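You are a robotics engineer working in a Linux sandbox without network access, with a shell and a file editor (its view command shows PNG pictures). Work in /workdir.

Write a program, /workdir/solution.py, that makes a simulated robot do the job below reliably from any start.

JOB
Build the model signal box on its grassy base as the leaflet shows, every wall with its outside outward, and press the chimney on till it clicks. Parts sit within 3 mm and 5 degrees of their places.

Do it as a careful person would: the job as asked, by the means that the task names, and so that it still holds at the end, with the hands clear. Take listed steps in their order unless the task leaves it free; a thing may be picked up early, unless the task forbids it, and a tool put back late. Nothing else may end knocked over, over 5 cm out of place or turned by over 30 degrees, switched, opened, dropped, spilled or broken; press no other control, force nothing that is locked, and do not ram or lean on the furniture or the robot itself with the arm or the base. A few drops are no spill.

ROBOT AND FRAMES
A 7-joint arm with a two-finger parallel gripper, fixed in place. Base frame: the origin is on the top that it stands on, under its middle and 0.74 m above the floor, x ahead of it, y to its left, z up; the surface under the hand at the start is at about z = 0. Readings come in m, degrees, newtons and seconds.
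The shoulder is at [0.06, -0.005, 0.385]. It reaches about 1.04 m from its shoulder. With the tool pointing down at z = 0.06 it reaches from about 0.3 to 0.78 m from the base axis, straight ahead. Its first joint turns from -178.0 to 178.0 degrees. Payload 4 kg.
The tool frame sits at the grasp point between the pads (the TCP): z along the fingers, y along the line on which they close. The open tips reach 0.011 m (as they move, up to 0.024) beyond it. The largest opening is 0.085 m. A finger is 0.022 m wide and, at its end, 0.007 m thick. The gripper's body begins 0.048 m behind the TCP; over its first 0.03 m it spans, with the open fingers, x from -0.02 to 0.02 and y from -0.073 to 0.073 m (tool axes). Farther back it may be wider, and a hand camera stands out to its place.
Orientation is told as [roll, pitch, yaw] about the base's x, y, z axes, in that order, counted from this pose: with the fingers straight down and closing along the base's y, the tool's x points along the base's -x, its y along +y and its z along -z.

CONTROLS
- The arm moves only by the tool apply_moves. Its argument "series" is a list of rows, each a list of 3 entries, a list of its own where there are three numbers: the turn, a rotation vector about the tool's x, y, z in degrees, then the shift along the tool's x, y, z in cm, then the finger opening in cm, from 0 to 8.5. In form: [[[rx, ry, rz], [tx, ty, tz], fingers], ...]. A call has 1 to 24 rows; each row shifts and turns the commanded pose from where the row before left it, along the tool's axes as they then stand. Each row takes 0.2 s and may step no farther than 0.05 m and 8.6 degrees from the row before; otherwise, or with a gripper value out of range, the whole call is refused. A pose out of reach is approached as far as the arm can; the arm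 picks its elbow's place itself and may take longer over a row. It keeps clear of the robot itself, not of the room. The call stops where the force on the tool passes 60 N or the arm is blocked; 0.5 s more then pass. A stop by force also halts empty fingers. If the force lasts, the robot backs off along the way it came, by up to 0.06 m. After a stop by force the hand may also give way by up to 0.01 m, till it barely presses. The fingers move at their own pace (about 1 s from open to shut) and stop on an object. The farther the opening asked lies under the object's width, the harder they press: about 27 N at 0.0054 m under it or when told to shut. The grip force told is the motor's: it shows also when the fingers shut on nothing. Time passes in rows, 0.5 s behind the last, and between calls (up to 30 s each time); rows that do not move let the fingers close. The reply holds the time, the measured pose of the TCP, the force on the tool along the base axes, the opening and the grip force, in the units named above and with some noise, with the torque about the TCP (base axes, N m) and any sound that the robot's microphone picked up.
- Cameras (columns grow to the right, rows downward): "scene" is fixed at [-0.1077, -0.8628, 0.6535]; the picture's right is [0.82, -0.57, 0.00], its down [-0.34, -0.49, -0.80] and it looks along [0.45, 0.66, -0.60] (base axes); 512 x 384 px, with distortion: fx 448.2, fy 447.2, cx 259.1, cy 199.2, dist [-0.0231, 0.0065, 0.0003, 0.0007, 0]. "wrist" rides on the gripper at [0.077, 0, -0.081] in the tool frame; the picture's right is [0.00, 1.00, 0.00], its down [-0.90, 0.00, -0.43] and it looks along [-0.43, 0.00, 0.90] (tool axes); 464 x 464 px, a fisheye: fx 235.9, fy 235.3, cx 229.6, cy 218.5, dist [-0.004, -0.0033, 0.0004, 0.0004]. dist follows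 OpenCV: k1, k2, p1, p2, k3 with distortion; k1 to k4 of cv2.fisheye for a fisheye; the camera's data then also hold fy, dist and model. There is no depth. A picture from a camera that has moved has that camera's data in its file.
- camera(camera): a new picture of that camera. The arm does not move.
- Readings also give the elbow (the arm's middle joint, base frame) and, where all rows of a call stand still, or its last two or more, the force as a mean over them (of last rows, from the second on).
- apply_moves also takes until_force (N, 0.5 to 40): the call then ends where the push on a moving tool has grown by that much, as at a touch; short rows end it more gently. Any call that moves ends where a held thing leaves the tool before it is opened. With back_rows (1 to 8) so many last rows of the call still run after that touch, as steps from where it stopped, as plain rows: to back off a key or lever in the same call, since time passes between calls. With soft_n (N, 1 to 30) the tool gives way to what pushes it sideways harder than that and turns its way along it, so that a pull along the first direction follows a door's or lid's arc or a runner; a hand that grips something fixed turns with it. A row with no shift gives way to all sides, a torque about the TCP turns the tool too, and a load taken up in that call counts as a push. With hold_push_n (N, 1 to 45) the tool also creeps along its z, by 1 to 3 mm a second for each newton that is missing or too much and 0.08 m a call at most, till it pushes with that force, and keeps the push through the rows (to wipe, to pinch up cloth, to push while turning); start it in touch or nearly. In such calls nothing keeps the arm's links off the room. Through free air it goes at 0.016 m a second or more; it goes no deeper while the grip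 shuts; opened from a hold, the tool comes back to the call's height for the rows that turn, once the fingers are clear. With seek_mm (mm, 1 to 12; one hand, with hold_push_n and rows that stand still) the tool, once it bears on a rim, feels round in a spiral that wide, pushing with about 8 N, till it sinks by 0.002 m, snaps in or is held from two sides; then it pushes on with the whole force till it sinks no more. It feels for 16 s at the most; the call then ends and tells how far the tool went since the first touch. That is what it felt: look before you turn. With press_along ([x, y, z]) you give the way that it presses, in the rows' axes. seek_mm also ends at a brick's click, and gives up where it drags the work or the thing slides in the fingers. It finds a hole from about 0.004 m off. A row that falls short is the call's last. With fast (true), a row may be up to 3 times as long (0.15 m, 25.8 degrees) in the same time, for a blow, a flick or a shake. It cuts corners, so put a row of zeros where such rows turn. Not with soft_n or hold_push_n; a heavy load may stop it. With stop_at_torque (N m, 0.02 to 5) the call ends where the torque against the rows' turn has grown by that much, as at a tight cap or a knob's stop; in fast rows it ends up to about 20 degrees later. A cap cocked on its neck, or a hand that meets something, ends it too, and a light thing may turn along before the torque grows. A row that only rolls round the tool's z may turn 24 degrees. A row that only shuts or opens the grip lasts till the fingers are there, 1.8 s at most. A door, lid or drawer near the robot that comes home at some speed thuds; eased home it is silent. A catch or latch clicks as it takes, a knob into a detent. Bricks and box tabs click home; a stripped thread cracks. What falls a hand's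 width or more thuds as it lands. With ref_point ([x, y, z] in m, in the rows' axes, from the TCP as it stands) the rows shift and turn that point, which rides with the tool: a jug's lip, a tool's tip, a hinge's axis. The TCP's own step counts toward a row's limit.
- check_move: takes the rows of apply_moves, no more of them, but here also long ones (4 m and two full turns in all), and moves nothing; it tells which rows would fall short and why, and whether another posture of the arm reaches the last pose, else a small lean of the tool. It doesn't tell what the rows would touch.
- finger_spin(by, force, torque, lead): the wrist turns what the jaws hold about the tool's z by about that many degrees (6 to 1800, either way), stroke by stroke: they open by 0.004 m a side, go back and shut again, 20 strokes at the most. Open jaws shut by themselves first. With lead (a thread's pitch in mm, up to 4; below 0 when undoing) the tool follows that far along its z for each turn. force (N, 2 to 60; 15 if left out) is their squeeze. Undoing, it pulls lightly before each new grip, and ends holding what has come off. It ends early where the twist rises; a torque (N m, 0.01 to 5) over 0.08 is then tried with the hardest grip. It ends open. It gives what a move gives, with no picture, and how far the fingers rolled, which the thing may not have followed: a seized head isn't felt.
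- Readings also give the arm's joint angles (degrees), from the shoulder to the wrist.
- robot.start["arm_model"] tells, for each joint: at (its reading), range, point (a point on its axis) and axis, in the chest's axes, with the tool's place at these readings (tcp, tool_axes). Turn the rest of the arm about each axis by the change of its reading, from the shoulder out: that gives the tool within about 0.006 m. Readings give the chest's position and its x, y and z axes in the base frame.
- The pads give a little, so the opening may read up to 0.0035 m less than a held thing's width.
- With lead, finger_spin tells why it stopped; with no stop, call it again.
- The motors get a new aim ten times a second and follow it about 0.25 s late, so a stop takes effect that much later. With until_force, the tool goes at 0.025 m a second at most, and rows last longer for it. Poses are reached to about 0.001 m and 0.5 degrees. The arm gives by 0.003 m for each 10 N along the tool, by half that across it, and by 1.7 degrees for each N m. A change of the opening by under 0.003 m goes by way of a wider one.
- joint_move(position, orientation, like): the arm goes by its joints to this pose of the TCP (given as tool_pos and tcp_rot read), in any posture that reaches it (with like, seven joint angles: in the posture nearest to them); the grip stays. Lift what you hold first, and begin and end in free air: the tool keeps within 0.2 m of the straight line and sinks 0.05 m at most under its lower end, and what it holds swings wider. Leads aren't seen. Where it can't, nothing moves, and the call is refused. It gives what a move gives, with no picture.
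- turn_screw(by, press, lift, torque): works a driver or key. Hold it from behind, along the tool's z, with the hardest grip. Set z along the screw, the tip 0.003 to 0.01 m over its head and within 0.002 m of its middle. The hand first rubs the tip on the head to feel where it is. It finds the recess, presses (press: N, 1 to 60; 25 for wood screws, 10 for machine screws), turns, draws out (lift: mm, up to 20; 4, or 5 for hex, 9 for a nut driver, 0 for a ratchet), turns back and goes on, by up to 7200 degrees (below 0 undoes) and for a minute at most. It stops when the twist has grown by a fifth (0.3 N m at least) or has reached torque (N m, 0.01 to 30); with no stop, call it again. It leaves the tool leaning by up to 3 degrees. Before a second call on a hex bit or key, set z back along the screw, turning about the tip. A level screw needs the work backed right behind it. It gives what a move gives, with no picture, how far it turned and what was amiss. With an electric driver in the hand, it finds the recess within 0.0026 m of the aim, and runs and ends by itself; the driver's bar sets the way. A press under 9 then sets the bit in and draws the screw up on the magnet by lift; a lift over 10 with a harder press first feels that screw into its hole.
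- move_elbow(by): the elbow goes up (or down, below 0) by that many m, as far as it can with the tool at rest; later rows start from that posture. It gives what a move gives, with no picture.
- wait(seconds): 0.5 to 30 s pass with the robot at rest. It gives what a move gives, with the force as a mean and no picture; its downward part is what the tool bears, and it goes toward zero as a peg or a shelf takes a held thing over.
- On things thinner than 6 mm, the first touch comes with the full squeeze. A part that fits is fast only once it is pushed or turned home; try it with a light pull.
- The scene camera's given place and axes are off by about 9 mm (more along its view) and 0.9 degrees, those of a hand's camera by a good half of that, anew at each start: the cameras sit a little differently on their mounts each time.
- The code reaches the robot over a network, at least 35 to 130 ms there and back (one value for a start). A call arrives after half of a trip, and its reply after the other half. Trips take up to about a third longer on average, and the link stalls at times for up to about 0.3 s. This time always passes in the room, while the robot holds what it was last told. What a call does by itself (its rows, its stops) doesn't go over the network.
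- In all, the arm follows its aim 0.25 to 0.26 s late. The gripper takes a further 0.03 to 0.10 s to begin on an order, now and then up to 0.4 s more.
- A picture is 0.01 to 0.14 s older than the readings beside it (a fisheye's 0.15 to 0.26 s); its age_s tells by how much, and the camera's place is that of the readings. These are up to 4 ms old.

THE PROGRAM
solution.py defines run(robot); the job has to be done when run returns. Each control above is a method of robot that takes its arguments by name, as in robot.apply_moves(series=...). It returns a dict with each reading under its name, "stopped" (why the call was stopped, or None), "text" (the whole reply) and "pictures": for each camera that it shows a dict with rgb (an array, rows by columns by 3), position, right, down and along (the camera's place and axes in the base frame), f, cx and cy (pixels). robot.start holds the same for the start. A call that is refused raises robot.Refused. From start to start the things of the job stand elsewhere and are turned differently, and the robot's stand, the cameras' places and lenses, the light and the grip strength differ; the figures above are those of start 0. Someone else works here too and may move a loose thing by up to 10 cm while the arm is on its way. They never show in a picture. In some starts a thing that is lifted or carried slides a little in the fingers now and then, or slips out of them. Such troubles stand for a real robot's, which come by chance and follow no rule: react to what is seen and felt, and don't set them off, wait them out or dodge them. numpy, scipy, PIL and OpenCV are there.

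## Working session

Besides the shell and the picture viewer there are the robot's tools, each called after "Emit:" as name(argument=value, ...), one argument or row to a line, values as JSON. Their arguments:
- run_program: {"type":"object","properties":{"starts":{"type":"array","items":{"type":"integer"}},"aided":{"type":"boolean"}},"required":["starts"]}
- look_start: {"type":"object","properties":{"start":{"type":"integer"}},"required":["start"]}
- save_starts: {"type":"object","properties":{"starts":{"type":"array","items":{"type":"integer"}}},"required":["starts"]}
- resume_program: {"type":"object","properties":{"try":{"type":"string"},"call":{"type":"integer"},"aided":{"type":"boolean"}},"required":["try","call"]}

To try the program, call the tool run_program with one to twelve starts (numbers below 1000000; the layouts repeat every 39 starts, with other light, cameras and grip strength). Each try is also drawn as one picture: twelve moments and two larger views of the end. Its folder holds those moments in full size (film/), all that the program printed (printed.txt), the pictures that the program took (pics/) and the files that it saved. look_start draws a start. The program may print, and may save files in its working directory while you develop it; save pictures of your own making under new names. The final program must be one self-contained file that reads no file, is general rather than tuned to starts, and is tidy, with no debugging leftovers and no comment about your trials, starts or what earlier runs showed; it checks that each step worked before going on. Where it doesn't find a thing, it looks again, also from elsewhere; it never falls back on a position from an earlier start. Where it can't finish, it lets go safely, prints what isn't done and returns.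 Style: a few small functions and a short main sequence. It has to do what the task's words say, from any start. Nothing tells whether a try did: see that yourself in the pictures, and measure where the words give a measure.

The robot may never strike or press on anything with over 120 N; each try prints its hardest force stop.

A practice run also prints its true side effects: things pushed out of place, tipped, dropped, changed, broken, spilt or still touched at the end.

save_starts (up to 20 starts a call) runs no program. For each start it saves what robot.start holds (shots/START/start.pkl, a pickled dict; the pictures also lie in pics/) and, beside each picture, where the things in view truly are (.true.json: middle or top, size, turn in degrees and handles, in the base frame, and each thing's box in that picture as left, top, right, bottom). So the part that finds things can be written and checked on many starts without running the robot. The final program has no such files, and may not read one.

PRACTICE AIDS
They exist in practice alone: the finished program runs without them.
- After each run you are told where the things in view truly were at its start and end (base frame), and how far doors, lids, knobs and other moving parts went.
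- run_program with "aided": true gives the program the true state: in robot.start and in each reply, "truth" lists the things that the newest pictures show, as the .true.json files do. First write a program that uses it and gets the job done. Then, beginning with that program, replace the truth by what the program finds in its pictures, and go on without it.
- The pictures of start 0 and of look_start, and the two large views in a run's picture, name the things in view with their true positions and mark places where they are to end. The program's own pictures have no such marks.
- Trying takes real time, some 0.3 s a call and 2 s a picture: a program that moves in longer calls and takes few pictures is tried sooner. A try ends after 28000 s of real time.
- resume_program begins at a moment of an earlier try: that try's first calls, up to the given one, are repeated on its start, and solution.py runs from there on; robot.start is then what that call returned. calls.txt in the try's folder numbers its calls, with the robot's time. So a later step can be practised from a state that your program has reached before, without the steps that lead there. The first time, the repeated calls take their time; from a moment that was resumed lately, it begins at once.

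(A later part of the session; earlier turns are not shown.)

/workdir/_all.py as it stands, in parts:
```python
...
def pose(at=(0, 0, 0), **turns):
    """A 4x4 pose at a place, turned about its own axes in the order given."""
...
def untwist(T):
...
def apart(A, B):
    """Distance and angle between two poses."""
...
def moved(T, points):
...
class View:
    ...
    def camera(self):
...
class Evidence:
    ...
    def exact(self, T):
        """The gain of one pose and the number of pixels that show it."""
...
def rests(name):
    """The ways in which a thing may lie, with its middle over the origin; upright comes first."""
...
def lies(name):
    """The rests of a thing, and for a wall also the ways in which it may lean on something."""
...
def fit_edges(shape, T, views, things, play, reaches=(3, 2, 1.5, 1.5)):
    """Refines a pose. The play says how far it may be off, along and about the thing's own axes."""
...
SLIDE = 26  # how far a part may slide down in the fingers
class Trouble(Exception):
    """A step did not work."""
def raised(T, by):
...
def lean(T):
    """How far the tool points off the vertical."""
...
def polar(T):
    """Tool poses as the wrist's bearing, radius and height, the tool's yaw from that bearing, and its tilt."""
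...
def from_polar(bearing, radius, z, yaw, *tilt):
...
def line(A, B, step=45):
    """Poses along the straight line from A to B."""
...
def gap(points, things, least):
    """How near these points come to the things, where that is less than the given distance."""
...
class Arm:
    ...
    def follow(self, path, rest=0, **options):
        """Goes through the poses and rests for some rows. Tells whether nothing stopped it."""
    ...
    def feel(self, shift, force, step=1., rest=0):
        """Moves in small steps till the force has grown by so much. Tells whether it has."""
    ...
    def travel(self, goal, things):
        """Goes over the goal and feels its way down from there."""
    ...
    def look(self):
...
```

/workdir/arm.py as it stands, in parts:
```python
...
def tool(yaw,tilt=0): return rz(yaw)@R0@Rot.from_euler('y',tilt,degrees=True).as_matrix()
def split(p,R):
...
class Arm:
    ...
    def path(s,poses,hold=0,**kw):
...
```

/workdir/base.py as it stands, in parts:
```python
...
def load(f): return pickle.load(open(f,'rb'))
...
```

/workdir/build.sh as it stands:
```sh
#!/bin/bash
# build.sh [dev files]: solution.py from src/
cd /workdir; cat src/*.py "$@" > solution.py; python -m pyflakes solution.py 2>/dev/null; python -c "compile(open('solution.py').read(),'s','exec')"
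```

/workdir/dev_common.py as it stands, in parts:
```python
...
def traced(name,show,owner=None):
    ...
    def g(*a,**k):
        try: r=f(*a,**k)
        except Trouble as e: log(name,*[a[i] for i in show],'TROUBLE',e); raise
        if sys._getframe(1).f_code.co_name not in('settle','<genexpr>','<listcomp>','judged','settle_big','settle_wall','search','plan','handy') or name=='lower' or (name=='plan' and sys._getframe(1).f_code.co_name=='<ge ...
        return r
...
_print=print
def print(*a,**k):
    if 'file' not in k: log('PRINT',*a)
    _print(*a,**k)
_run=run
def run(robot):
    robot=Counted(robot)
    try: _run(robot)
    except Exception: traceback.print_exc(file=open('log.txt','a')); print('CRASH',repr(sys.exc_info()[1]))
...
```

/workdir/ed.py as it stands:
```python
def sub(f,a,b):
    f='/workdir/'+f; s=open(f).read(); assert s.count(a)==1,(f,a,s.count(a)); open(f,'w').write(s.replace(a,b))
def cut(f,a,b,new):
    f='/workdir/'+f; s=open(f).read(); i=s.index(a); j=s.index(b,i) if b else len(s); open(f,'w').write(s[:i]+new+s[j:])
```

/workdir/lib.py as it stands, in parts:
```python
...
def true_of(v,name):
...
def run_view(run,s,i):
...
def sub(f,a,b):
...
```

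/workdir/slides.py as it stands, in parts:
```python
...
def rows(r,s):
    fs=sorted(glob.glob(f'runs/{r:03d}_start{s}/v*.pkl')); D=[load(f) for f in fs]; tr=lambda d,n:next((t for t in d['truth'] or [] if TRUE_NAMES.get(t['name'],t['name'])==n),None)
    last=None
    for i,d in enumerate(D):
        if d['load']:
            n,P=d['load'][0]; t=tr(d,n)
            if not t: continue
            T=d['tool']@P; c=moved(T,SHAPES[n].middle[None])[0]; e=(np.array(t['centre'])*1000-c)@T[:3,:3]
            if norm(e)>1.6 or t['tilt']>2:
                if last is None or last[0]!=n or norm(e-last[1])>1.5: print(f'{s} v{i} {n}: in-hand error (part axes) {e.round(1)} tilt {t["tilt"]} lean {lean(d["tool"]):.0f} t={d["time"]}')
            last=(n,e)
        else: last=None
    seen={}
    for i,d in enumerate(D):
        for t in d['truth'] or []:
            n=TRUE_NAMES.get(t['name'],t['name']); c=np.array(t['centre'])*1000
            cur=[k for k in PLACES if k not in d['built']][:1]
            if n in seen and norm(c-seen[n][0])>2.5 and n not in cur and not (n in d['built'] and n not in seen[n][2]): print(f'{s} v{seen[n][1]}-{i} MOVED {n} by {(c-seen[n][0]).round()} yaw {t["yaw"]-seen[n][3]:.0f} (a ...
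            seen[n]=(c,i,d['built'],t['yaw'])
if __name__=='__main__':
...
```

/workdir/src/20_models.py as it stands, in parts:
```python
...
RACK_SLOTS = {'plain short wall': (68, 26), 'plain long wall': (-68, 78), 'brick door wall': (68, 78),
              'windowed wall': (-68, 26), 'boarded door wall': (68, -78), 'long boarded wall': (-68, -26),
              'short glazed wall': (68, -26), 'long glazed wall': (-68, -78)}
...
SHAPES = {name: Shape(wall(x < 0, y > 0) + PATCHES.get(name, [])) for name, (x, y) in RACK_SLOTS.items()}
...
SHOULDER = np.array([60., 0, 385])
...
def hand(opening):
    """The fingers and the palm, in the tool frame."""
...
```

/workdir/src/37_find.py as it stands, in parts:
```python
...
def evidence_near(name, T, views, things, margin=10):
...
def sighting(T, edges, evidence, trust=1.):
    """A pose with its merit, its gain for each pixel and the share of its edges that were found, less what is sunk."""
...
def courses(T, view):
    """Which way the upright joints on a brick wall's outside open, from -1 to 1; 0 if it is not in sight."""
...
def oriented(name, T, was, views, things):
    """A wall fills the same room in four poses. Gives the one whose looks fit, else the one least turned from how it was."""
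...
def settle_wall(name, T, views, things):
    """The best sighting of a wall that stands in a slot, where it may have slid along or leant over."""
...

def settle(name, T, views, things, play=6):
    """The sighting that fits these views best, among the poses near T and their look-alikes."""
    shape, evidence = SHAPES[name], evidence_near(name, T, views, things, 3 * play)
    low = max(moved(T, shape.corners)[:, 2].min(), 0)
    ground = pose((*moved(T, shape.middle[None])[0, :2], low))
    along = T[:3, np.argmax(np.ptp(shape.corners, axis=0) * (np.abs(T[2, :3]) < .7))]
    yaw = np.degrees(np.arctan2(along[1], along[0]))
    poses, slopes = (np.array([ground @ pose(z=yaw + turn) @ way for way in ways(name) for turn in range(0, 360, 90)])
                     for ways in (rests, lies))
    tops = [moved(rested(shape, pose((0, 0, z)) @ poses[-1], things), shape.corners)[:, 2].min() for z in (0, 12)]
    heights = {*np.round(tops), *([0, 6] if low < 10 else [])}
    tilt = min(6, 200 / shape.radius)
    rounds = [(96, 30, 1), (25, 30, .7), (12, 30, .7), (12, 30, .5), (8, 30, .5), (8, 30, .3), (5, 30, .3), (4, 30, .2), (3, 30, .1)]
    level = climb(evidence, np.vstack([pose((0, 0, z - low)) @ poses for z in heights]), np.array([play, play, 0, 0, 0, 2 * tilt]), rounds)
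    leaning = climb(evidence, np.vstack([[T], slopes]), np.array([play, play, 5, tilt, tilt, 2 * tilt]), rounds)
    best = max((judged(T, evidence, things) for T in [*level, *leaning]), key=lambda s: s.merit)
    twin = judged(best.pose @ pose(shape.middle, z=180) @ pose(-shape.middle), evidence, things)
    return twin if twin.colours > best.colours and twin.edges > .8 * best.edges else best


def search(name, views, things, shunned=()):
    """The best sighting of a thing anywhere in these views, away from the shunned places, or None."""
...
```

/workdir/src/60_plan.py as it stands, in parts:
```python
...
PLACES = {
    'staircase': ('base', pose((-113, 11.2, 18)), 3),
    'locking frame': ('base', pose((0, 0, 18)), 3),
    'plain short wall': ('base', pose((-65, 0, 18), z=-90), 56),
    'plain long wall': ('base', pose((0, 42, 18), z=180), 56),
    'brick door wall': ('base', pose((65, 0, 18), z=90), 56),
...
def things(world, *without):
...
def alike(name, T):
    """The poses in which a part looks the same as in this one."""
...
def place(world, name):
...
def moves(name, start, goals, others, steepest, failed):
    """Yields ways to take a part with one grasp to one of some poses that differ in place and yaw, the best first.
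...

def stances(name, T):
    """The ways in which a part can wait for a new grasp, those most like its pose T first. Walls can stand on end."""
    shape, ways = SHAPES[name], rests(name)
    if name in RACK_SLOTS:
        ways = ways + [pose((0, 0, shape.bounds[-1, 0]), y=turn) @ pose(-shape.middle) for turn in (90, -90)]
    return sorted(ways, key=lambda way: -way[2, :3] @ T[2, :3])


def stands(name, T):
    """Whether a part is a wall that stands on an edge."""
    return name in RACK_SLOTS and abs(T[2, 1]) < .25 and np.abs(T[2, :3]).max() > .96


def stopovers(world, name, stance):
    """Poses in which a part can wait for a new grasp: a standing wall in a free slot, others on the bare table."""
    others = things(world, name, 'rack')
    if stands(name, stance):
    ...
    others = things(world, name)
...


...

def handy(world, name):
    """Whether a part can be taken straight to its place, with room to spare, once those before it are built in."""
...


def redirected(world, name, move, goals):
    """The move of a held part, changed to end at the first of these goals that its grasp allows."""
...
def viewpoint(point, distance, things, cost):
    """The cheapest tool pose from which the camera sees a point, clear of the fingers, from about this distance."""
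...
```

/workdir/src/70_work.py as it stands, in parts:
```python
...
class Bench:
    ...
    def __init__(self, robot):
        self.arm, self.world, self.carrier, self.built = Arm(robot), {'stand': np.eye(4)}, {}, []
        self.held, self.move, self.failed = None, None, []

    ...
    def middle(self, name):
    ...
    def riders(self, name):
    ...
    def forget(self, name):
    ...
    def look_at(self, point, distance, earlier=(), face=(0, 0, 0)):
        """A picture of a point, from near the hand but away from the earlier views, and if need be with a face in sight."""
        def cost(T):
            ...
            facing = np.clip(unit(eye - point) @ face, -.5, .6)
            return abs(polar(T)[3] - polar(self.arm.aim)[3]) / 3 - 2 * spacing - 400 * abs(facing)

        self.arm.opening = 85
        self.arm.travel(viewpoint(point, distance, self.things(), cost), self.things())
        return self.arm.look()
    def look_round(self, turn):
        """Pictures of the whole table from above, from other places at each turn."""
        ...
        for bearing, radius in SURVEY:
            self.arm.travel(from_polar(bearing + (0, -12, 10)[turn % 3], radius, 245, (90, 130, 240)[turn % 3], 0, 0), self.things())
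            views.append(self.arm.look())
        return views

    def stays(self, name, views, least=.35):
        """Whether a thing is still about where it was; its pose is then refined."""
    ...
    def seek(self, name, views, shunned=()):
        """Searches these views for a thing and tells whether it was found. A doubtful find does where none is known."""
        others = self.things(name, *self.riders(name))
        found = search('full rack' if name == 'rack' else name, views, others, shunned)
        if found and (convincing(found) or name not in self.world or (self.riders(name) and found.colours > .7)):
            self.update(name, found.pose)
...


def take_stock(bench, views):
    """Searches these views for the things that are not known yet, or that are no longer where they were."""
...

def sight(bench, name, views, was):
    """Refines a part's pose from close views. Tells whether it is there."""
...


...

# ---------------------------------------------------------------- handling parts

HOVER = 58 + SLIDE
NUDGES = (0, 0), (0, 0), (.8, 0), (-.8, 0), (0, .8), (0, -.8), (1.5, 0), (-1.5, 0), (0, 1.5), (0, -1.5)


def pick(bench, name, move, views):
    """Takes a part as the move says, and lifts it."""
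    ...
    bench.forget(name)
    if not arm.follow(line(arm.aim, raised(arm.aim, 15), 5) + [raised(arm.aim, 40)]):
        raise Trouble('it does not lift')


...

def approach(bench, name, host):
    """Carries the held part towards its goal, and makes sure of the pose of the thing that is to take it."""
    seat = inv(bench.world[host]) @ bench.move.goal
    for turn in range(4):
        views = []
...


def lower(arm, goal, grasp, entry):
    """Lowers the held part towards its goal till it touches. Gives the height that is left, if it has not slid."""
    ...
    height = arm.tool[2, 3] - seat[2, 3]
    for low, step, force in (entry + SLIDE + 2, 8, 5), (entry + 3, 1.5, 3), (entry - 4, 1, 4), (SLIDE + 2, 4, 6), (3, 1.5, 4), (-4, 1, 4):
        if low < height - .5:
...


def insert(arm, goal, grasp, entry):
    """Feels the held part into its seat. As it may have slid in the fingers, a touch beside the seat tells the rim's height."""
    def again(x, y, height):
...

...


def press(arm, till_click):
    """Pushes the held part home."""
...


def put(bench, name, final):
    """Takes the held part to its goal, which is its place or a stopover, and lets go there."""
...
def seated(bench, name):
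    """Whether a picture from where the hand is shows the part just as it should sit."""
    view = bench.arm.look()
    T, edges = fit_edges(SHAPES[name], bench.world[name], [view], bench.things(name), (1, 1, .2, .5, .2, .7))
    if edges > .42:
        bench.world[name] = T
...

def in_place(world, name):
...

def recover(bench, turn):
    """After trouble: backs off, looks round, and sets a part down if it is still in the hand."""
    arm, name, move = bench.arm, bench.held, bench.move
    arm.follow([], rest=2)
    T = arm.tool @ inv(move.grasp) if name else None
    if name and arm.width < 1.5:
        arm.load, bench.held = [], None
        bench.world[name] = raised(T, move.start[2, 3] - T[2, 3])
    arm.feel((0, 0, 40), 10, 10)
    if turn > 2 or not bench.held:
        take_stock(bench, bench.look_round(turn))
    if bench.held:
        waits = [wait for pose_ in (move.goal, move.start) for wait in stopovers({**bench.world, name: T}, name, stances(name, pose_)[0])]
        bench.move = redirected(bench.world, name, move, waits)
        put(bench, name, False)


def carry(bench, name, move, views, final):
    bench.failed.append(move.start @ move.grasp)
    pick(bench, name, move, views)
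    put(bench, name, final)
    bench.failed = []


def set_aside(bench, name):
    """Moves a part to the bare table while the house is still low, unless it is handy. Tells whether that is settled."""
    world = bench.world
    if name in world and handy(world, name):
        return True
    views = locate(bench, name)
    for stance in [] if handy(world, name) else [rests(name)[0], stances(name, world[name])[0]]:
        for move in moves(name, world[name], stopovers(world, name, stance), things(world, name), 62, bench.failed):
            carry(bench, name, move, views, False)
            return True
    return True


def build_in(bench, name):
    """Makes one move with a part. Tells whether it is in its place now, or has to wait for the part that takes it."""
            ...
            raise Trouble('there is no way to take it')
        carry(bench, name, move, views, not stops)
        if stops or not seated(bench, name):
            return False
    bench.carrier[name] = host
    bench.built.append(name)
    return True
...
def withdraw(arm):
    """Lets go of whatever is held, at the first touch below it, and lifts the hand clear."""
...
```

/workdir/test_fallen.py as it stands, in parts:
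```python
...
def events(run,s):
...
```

```bash
cd /workdir
python - <<'E'
from ed import *
f='src/37_find.py'
sub(f,"def settle(name,",'''def settle_held(name, view, things):
    """The best sighting of a wall that is held by its edges, where it may have slid or turned in the fingers."""
    shape, T = view.carried.pop()
    evidence, closing = evidence_near(name, T, [view], things, 20), np.abs(view.tool[:3, 1] @ T[:3, :3])
    play = np.r_[2.2 - 2 * closing, .7 + 2 * closing]
    starts = [T @ pose((1 - closing) * (a, b, a)) for a in (0, -4, 4, -8, 8, -12, 12) for b in (0, -5, 5, -10, 10)]
    starts.sort(key=lambda T: -evidence[0].exact(T)[0])
    return max((sighting(*fit_edges(shape, T, [view], things, play, (6, 4, 3, 2, 1.5)), evidence) for T in [T, *starts[:6]]),
               key=lambda s: s.edges)


def settle(name,''')
f='src/60_plan.py'
cut(f,"def stances(","def stands(",'''def stances(name, T):
    """The ways in which a part can wait for a new grasp, those most like its pose T first. Walls can stand on any edge."""
    turned = [pose(y=turn) @ pose(-SHAPES[name].middle) for turn in (90, -90, 180) if name in RACK_SLOTS]
    ways = rests(name) + [raised(way, -moved(way, SHAPES[name].corners)[:, 2].min()) for way in turned]
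    return sorted(ways, key=lambda way: -way[2, :3] @ T[2, :3])


''')
cut(f,"def stopovers(","def handy(",'''def free_spots(name, near, others):
    """Places on the table with room for a part and the hand, where the arm reaches well, the best and nearest first."""
    ring = np.array([(0, 0, 6)] + [pose(z=a)[:3, :3] @ (SHAPES[name].radius, 0, 6) for a in range(0, 360, 30)])
    spots = [((x, y, 0), abs(np.hypot(x - SHOULDER[0], y) - 480)) for x in range(100, 601, 40) for y in range(-680, 681, 40)]
    costs = {spot: norm(spot - near) + 10 * max(off, 80) - 30 * gap(ring + spot, others, 50) for spot, off in spots if off < 160}
    return sorted(costs, key=costs.get)


def stopovers(world, name, stance):
    """Poses in which a part can wait for a new grasp: a standing wall in a free slot, others on the bare table."""
    if stands(name, stance):
        others = things(world, name, 'rack')
        waits = [world['rack'] @ pose((x, y, 6), z=turn) @ stance for x, y in RACK_SLOTS.values() for turn in (0, 180)]
    else:
        others = things(world, name)
        waits = [pose(spot, z=yaw) @ stance for spot in free_spots(name, world[name][:3, 3], others)[:12:3] for yaw in range(0, 360, 30)]
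    return [T for T in waits if gap(moved(T, SHAPES[name].points), others, 8) == 8]


def plan(world, name, stops, failed=()):
    """The first move of a way that takes a part to its place with so many stopovers, or None."""
    others, start = things(world, name), world[name]
    if not stops:
        return next(moves(name, start, alike(name, place(world, name)), others, 50 if name in RACK_SLOTS else 27, failed), None)
    ways = stances(name, start)
    if stops == 1:
        ways = rests(name)[:1] + [way for way in ways if stands(name, way) and abs(way[2, 2]) < .5]
    for stance in ways[:1] if stops == 3 else ways:
        waits = stopovers(world, name, stance)
        for move in itertools.islice(moves(name, start, waits, others, 62, failed), 40 // stops ** 2):
            if plan({**world, name: move.goal}, name, stops - 1):
                return move


''')
f='src/70_work.py'
sub(f,"self.held, self.move, self.failed = None, None, []","self.held, self.move, self.failed, self.missed = None, None, [], []")
sub(f,'''            return abs(polar(T)[3] - polar(self.arm.aim)[3]) / 3 - 2 * spacing - 400 * abs(facing)

        self.arm.opening = 85
        self.arm.travel(viewpoint(point, distance, self.things(), cost), self.things())''','''            return abs(polar(T)[3] - polar(self.arm.aim)[3]) / 3 - 2 * spacing - 400 * abs(facing) - 100 * (facing > .4)

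        self.arm.opening, obstacles = 85, self.things() + self.missed
        self.arm.travel(viewpoint(point, distance, obstacles, cost), obstacles)''')
sub(f,'''            self.arm.travel(from_polar(bearing + (0, -12, 10)[turn % 3], radius, 245, (90, 130, 240)[turn % 3], 0, 0), self.things())
''','''            tool = from_polar(bearing + (0, -12, 10)[turn % 3], radius, 245, (90, 130, 240)[turn % 3], 0, 0)
            self.arm.travel(tool, self.things() + self.missed)
''')
sub(f,'''        others = self.things(name, *self.riders(name))
        found = search('full rack' if name == 'rack' else name, views, others, shunned)''','''        others = self.things(name, *self.riders(name))
        walls = [self.middle(wall) for wall in RACK_SLOTS if wall in self.world and name in set(RACK_SLOTS) - {wall}]
        found = search('full rack' if name == 'rack' else name, views, others, [*shunned, *walls])''')
cut(f,"def sight(bench","# ---------------------------------------------------------------- handling",'''def fit_snugly(bench, name, views):
    """The pose of a part if it sits in its seat, and the share of its edges that speak for that."""
    return fit_edges(SHAPES[name], bench.world[name], views, bench.things(name), (1, 1, .2, .5, .2, .7))


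def sight(bench, name, views, was):
    """Refines a part's pose from close views. Tells whether it is there. One that was felt into its seat is trusted to sit."""
    T, others = bench.world[name], bench.things(name)
    found = (settle_wall if stands(name, T) else settle)(name, T, views, others)
    if bench.carrier.get(name) == PLACES[name][0] and in_place(bench.world, name):
        T, edges = fit_snugly(bench, name, views)
        if edges > max(.28, .7 * found.edges):
            bench.world[name] = T
            return True
    there = found.edges > .45 and found.colours > (0 if name in RACK_SLOTS else .7)
    if there:
        bench.world[name] = oriented(name, found.pose, was, views, others) if name in RACK_SLOTS else found.pose
    return there


def inspect(bench, name, was):
    """Close views of a part, and whether they show it. After trouble, or if it is a fallen wall, it takes two."""
    T, views = bench.world[name], []
    plain = not bench.failed and (stands(name, T) or name not in RACK_SLOTS)
    for decisive in plain, True:
        views.append(bench.look_at(bench.middle(name), 130 + SHAPES[name].radius / 2, views, -T[:3, 1] * stands(name, T)))
        if decisive and sight(bench, name, views, was):
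            return views, True
    return views, False


def locate(bench, name):
    """Makes sure of a part's pose with close views, and gives these. Where it isn't, the search goes farther and farther."""
    refuted, was = [], bench.world.get(name, np.eye(4))
    for turn in range(6):
        views, there = inspect(bench, name, was) if name in bench.world else ([], False)
        if there:
            bench.missed = []
            return views
        if views:
            refuted.append(bench.middle(name))
            bench.missed = bench.missed or [(SHAPES[name], bench.world[name])]
        carrier = bench.carrier.get(name)
        if turn % 2 == 0 and views and (not carrier or bench.stays(carrier, views, .25)) and bench.seek(name, views):
            bench.carrier.pop(name, None)
            continue
        views = bench.look_round(turn)
        take_stock(bench, views)
        if not carrier or norm(bench.middle(name) - refuted[-1]) < 3:
            bench.forget(name)
            bench.seek(name, views, refuted[1:])
    raise Trouble('it is nowhere to be seen')


''')
sub(f,"NUDGES = (0, 0), (0, 0), (.8, 0), (-.8, 0), (0, .8), (0, -.8), (1.5, 0), (-1.5, 0), (0, 1.5), (0, -1.5)\n",
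"NUDGES = (0, 0), (0, 0), (.8, 0), (-.8, 0), (0, .8), (0, -.8), (1.5, 0), (-1.5, 0), (0, 1.5), (0, -1.5)\nRACK_NUDGES = [(0, y) for y in (0, 1.2, -1.2, 2.4, -2.4, 3.6, -3.6)]\n")
sub(f,"    if not arm.follow(line(arm.aim, raised(arm.aim, 15), 5) + [raised(arm.aim, 40)]):\n","    if arm.feel((0, 0, 40), 12, 5):\n")
sub(f,"def approach(bench",'''def check_grasp(bench, name):
    """Looks at how a wall that is held by its edges sits in the fingers."""
    arm = bench.arm
    found = settle_held(name, arm.look(), bench.things())
    if found.edges < .45:
        raise Trouble('it hangs askew')
    arm.load = [(SHAPES[name], inv(arm.tool) @ found.pose)]
    bench.move = bench.move._replace(grasp=inv(found.pose) @ arm.tool)


def approach(bench''')
sub(f,"(3, 1.5, 4), (-4, 1, 4):","(3, 1.5, 4), (-4 if entry else -30, 1, 4):")
cut(f,"def insert(","def press(",'''def insert(arm, goal, grasp, entry, nudges):
    """Feels the held part into its seat. As it may have slid in the fingers, a touch beside the seat tells the rim's height."""
    def again(x, y, height):
        arm.follow(line(arm.aim, raised(arm.aim, height + 3 - (arm.tool - goal @ grasp)[2, 3])))
        return lower(arm, pose(x * np.cross(goal[:3, 1], (0, 0, 1)) + y * goal[:3, 1]) @ goal, grasp, entry)

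    first, inside = lower(arm, goal, grasp, entry), entry / 3 if entry < 20 else SLIDE + 2
    if first < inside:
        return
    if entry < 20:
        rim = again(4, 4, first + entry)
        inside = max(entry / 3, max(rim, first) - entry / 2)
    elif first > entry - 3:
        rim = first
    else:
        raise Trouble('it jams')
    if not any(again(x, y, max(rim, first)) < inside for x, y in nudges):
        raise Trouble('it does not go in')


''')
sub(f,'''        approach(bench, name, host)
    goal,''','''        approach(bench, name, host)
        if name in RACK_SLOTS and bench.move.width > 5:
            check_grasp(bench, name)
    goal,''')
sub(f,"        insert(arm, goal, grasp, entry)\n","        insert(arm, goal, grasp, entry, NUDGES if final else RACK_NUDGES)\n")
cut(f,"    view = bench.arm.look()\n    T, edges = fit_edges(SHAPES[name], bench.world[name], [view]","    if edges > .42:","    T, edges = fit_snugly(bench, name, [bench.arm.look()])\n")
cut(f,"def recover(","def set_aside(",'''def recover(bench, turn):
    """After trouble: backs off, looks round, and sets a part down if it is still in the hand."""
    arm, name, move = bench.arm, bench.held, bench.move
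    arm.follow([], rest=2)
    T = arm.tool @ inv(move.grasp) if name else None
    if arm.width < 1.5:
        arm.load = []
    if arm.feel((0, 0, 40), 10, 10):
        withdraw(arm)
    if name and not arm.load:
        bench.held, bench.world[name] = None, raised(T, move.start[2, 3] - T[2, 3])
    if turn > 2 or not bench.held:
        take_stock(bench, bench.look_round(turn))
    if bench.held:
        ways = [stances(name, like)[0] for like in (move.start, move.goal)[::-1 if move.width == 5 else 1]]
        bench.move = redirected(bench.world, name, move, [wait for way in ways for wait in stopovers({**bench.world, name: T}, name, way)])
        put(bench, name, False)


def carry(bench, name, move, views, final):
    """Makes a move with a part. Tells whether it sits in its place after that."""
    bench.failed.append(move.start @ move.grasp)
    pick(bench, name, move, views)
    put(bench, name, final)
    if not final:
        bench.failed = []
    return final and seated(bench, name)


''')
sub(f,'''        carry(bench, name, move, views, not stops)
        if stops or not seated(bench, name):
            return False
    bench.carrier[name] = host
''','''        if not carry(bench, name, move, views, not stops):
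            return False
    bench.carrier[name], bench.failed = host, []
''')
E
cat > test_held.py <<'E'
from lib import *
for a in sys.argv[1:]:
    run,s=map(int,a.split(':'))
    for f in sorted(glob.glob(f'runs/{run:03d}_start{s}/v*.pkl')):
        d=load(f)
        if not d['load'] or d['opening']<30 or d['load'][0][0] not in RACK_SLOTS or d['tool'][2,3]>290: continue
        i=int(f[-7:-4]); v=run_view(run,s,i); n,P=d['load'][0]; t=true_of(v,n); c=np.array(t['centre'])*1000; t0=time.time()
        e=lambda T:((c-moved(T,SHAPES[n].middle[None])[0])@T[:3,:3]).round(1)
        g=settle_held(n,v,things(d['world'],n)); print(s,i,n[:12],e(v.tool@P),'->',e(g.pose),f'e{g.edges:.2f} c{g.colours:.1f} turn',untwist(inv(v.tool@P)@g.pose)[3:].round(1),t['tilt'],f'{time.time()-t0:.0f}s')
E
python test_held.py 23:0 23:17 23:20 23:24 23:31
```

```text
0 42 plain short  [ 0.2  0.7 -0.4] -> [ 0.  -0.3 -1.1] e0.76 c0.5 turn [-0.2 -0.2  0.4] 180 1s
0 59 plain long w [ 0.3 -0.8  0.1] -> [-0.4 -1.5  0.2] e0.73 c0.6 turn [ 0.  -0.2 -1. ] 90 1s
0 84 windowed wal [ 0.4 -0.2 -0.5] -> [-1.4 -0.5 -0.8] e0.73 c2.7 turn [0.2 0.5 0.1] 90 1s
17 39 plain short  [-0.2 -1.  -1.4] -> [-0.2 -0.3 10.9] e0.68 c2.6 turn [0.4 0.1 0.1] 179 1s
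17 83 plain long w [ 0.4 -0.8  0.8] -> [-1.6 -1.1  0.2] e0.81 c3.3 turn [ 1.1 -1.4 -0.3] 89 1s
17 90 plain long w [ 0.3 -0.2  0.2] -> [-1.7 -0.5 -0.4] e0.86 c2.9 turn [ 1.  -1.1 -0.6] 89 1s
17 97 plain long w [ 6.7  0.9 -0.6] -> [-1.3 -0.6 -0.7] e0.83 c2.8 turn [0.5 0.3 1.6] 90 1s
17 111 plain long w [ 11.1 -10.7   0.8] -> [ 23.1 -14.4   0.7] e0.44 c0.1 turn [-0.4 -0.7 -0.5] 94 1s
17 118 plain long w [ 10.7 -11.1   0.5] -> [ 19.4 -16.1   0.5] e0.47 c0.1 turn [ 0.   0.2 -1.5] 93 1s
17 125 plain long w [  4.9 -10.6   0.1] -> [ 22.2 -17.5  -0.2] e0.35 c0.2 turn [-0.  -1.1 -6.9] 90 1s
17 132 plain long w [ 2.1 -7.8  0.3] -> [  4.4 -11.2   0. ] e0.33 c0.2 turn [-0.1  0.8  2.3] 90 1s
17 139 plain long w [-1.3 -1.  -0.3] -> [-2.7 -5.7 -0.2] e0.42 c0.1 turn [ 0.1 -0.  13.9] 90 1s
17 146 plain long w [-3.5  2.5  0. ] -> [ 9.9 -7.2  0. ] e0.37 c0.2 turn [-0.1  1.   5.6] 90 1s
17 151 plain long w [ 0.3  0.5 -0.2] -> [ 0.4 -0.5 -0.2] e0.81 c0.0 turn [-0.2 -0.1 -0.1] 90 1s
20 46 plain short  [ 0.4  0.2 -0.4] -> [ 0.3 -3.2  0.2] e0.62 c0.1 turn [5.4 0.1 0.2] 0 1s
20 63 plain long w [-1.   0.  -0.1] -> [ 0.5 -0.2 -0.1] e0.79 c3.3 turn [ 0.7  0.3 -0.5] 90 1s
20 87 windowed wal [-0.5 -0.  -0.3] -> [ 0.1 -0.9 -0.6] e0.63 c0.4 turn [0.1 0.9 1.4] 89 1s
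24 48 plain short  [0.1 0.2 0.4] -> [-0.1 -0.4 -1.9] e0.60 c0.3 turn [-0.2 -0.2  0.3] 0 1s
24 87 brick door w [ 0.1  0.  -2.6] -> [ 0.2  5.3 -0.2] e0.62 c0.0 turn [-1.5 -0.5  0.1] 1 1s
24 106 windowed wal [-1.   0.1  0.2] -> [-4.5 -0.6 -0.2] e0.66 c2.6 turn [0.2 0.2 0. ] 90 1s
24 162 long boarded [-0.   0.2 -0.1] -> [-4.9 -1.5  0. ] e0.66 c0.9 turn [-0.1 -0.5 -1.4] 90 1s
24 183 short glazed [ 0.2  0.2 -0.1] -> [0.3 0.3 0.2] e0.72 c1.4 turn [-0.   0.1  0.1] 0 1s
31 34 plain short  [ 0.3  0.2 -0.7] -> [ 0.3  0.6 -1.7] e0.72 c2.8 turn [0.6 0.1 0.2] 0 1s
31 53 plain long w [-0.2  0.3 -0.4] -> [ 7.7 -1.6 -0.6] e0.71 c0.2 turn [ 0.2 -0.1 -0.7] 90 1s
```

```bash
cd /workdir && rm test_held.py && python - <<'E'
from ed import *
cut('src/37_find.py',"def settle_held(","def settle(name,","")
f='src/70_work.py'
cut(f,"def check_grasp(","def approach(bench","")
sub(f,"        if name in RACK_SLOTS and bench.move.width > 5:\n            check_grasp(bench, name)\n","")
E
cat > /tmp/t.py <<'E'
import sys; sys.path.insert(0,'/workdir')
from lib import *
for run,s,i,n in (16,14,71,'long glazed wall'),(16,19,80,'short glazed wall'),(16,33,59,'lever frame'),(23,2,13,'staircase'),(23,24,125,'lever frame'):
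    W=run_view(run,s,i).d['world']; vs=[run_view(run,s,j) for j in (i+1,i+2)]; vs=[v for v in vs if true_of(v,n) and not v.d['load'] and norm(v.camera[:3,3]-W[n][:3,3])<260]
    O=things(W,n); f=(settle_wall if n in RACK_SLOTS else settle)(n,W[n],vs,O); T,e=fit_edges(SHAPES[n],W[n],vs,O,(1,1,.2,.5,.2,.7))
    print(s,n,len(vs),f'snug {e:.2f} free {f.edges:.2f}',np.round(apart(f.pose,W[n]),1))
n='windowed wall'
for s,i in (20,88),(20,89),(0,85),(0,86):
    v=run_view(23,s,i); W=v.d['world']; t=true_of(v,n); t0=time.time(); f=settle_wall(n,W[n],[v],things(W,n)); print(s,i,(moved(f.pose,SHAPES[n].middle[None])[0]-np.array(t['centre'])*1000).round(1),f'{f.edges:.2f} {f.colours:.1f} {time.time()-t0:.0f}s')
for s,i,n in (17,214,'brick door wall'),(2,25,'plain short wall'),(31,64,'brick door wall'):
    import test_fallen
    n,t,sv,cl=[e for e in test_fallen.events(23,s) if e[0]==n][-1]; W=dict(cl[0].d['world']); O=things(W,n)
    W[n]=settle(n,search(n,sv,O).pose,cl[:2],O).pose
    for k in range(4):
        t0=time.time(); m=plan(W,n,k); print(s,n,k,m and (m.width,m.opening,round(lean(m.start@m.grasp)),untwist(m.goal).round()),f'{time.time()-t0:.0f}s',flush=True)
        if m: break
E
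python /tmp/t.py
```

```text
14 long glazed wall 1 snug 0.79 free 0.72 [0.7 0. ]
19 short glazed wall 1 snug 0.71 free 0.67 [1.1 0.1]
33 lever frame 2 snug 0.64 free 0.66 [0.8 0.3]
2 staircase 2 snug 0.57 free 0.63 [2.9 0.7]
24 lever frame 2 snug 0.56 free 0.53 [2.9 2.5]
20 88 [ 0.4 -0.7  0. ] 0.67 3.1 1s
20 89 [ 0.8 -0.2  0. ] 0.67 3.1 1s
0 85 [ 1.9 -0.6 -0.1] 0.75 3.4 1s
0 86 [-6.2 -2.3 -1. ] 0.43 1.9 1s
17 brick door wall 0 None 1s
17 brick door wall 1 None 3s
17 brick door wall 2 (np.float64(76.0), np.float64(85.0), 9, array([ 114.,  504.,    2.,  -30., -110.,  110.])) 1s
2 plain short wall 0 None 1s
2 plain short wall 1 None 0s
2 plain short wall 2 (np.float64(76.0), np.float64(80.0), 17, array([244., 454.,   2., -52., -91.,  91.])) 2s
31 brick door wall 0 None 0s
31 brick door wall 1 None 3s
31 brick door wall 2 (np.float64(76.0), np.float64(85.0), 26, array([ 340., -508.,    3.,    0.,  127.,  127.])) 1s
```

```bash
cd /workdir && python - <<'E'
from ed import *
f='src/70_work.py'
sub(f,'''After trouble, or if it is a fallen wall, it takes two."""''','''After trouble, or for a wall that is not upright, it takes two."""''')
sub(f,"(stands(name, T) or name not in RACK_SLOTS)","(T[2, 2] > .96 or name not in RACK_SLOTS)")
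cut(f,"def set_aside(","def build_in(",'''def set_aside(bench, name):
    """Moves a part that is not handy to the bare table, if it can, while the house is still low."""
    world = bench.world
    if name not in world or not handy(world, name):
        views = locate(bench, name)
        ways = [] if handy(world, name) else [rests(name)[0], stances(name, world[name])[0]]
        move = next((move for way in ways
                     for move in moves(name, world[name], stopovers(world, name, way), things(world, name), 62, bench.failed)), None)
        if move:
            carry(bench, name, move, views, False)
    return True


''')
sub('dev_common.py',"    _print(*a,**k)\n","    _print(*a,**k)\n    if 'file' not in k:\n        SEEN[a[0]]=SEEN.get(a[0],0)+1\n        if SEEN[a[0]]==4: raise Trouble('dev cap')\n")
sub('dev_common.py',"('settle','<genexpr>'","('oriented','merit','settle','<genexpr>'")
sub('slides.py',"""yaw {t["yaw"]-seen[n][3]:.0f}""","""yaw {t.get("yaw",0)-seen[n][3]:.0f}""")
sub('slides.py',"d['built'],t['yaw'])","d['built'],t.get('yaw',0))")
E
./build.sh dev_common.py
```

```text
(no output)
```

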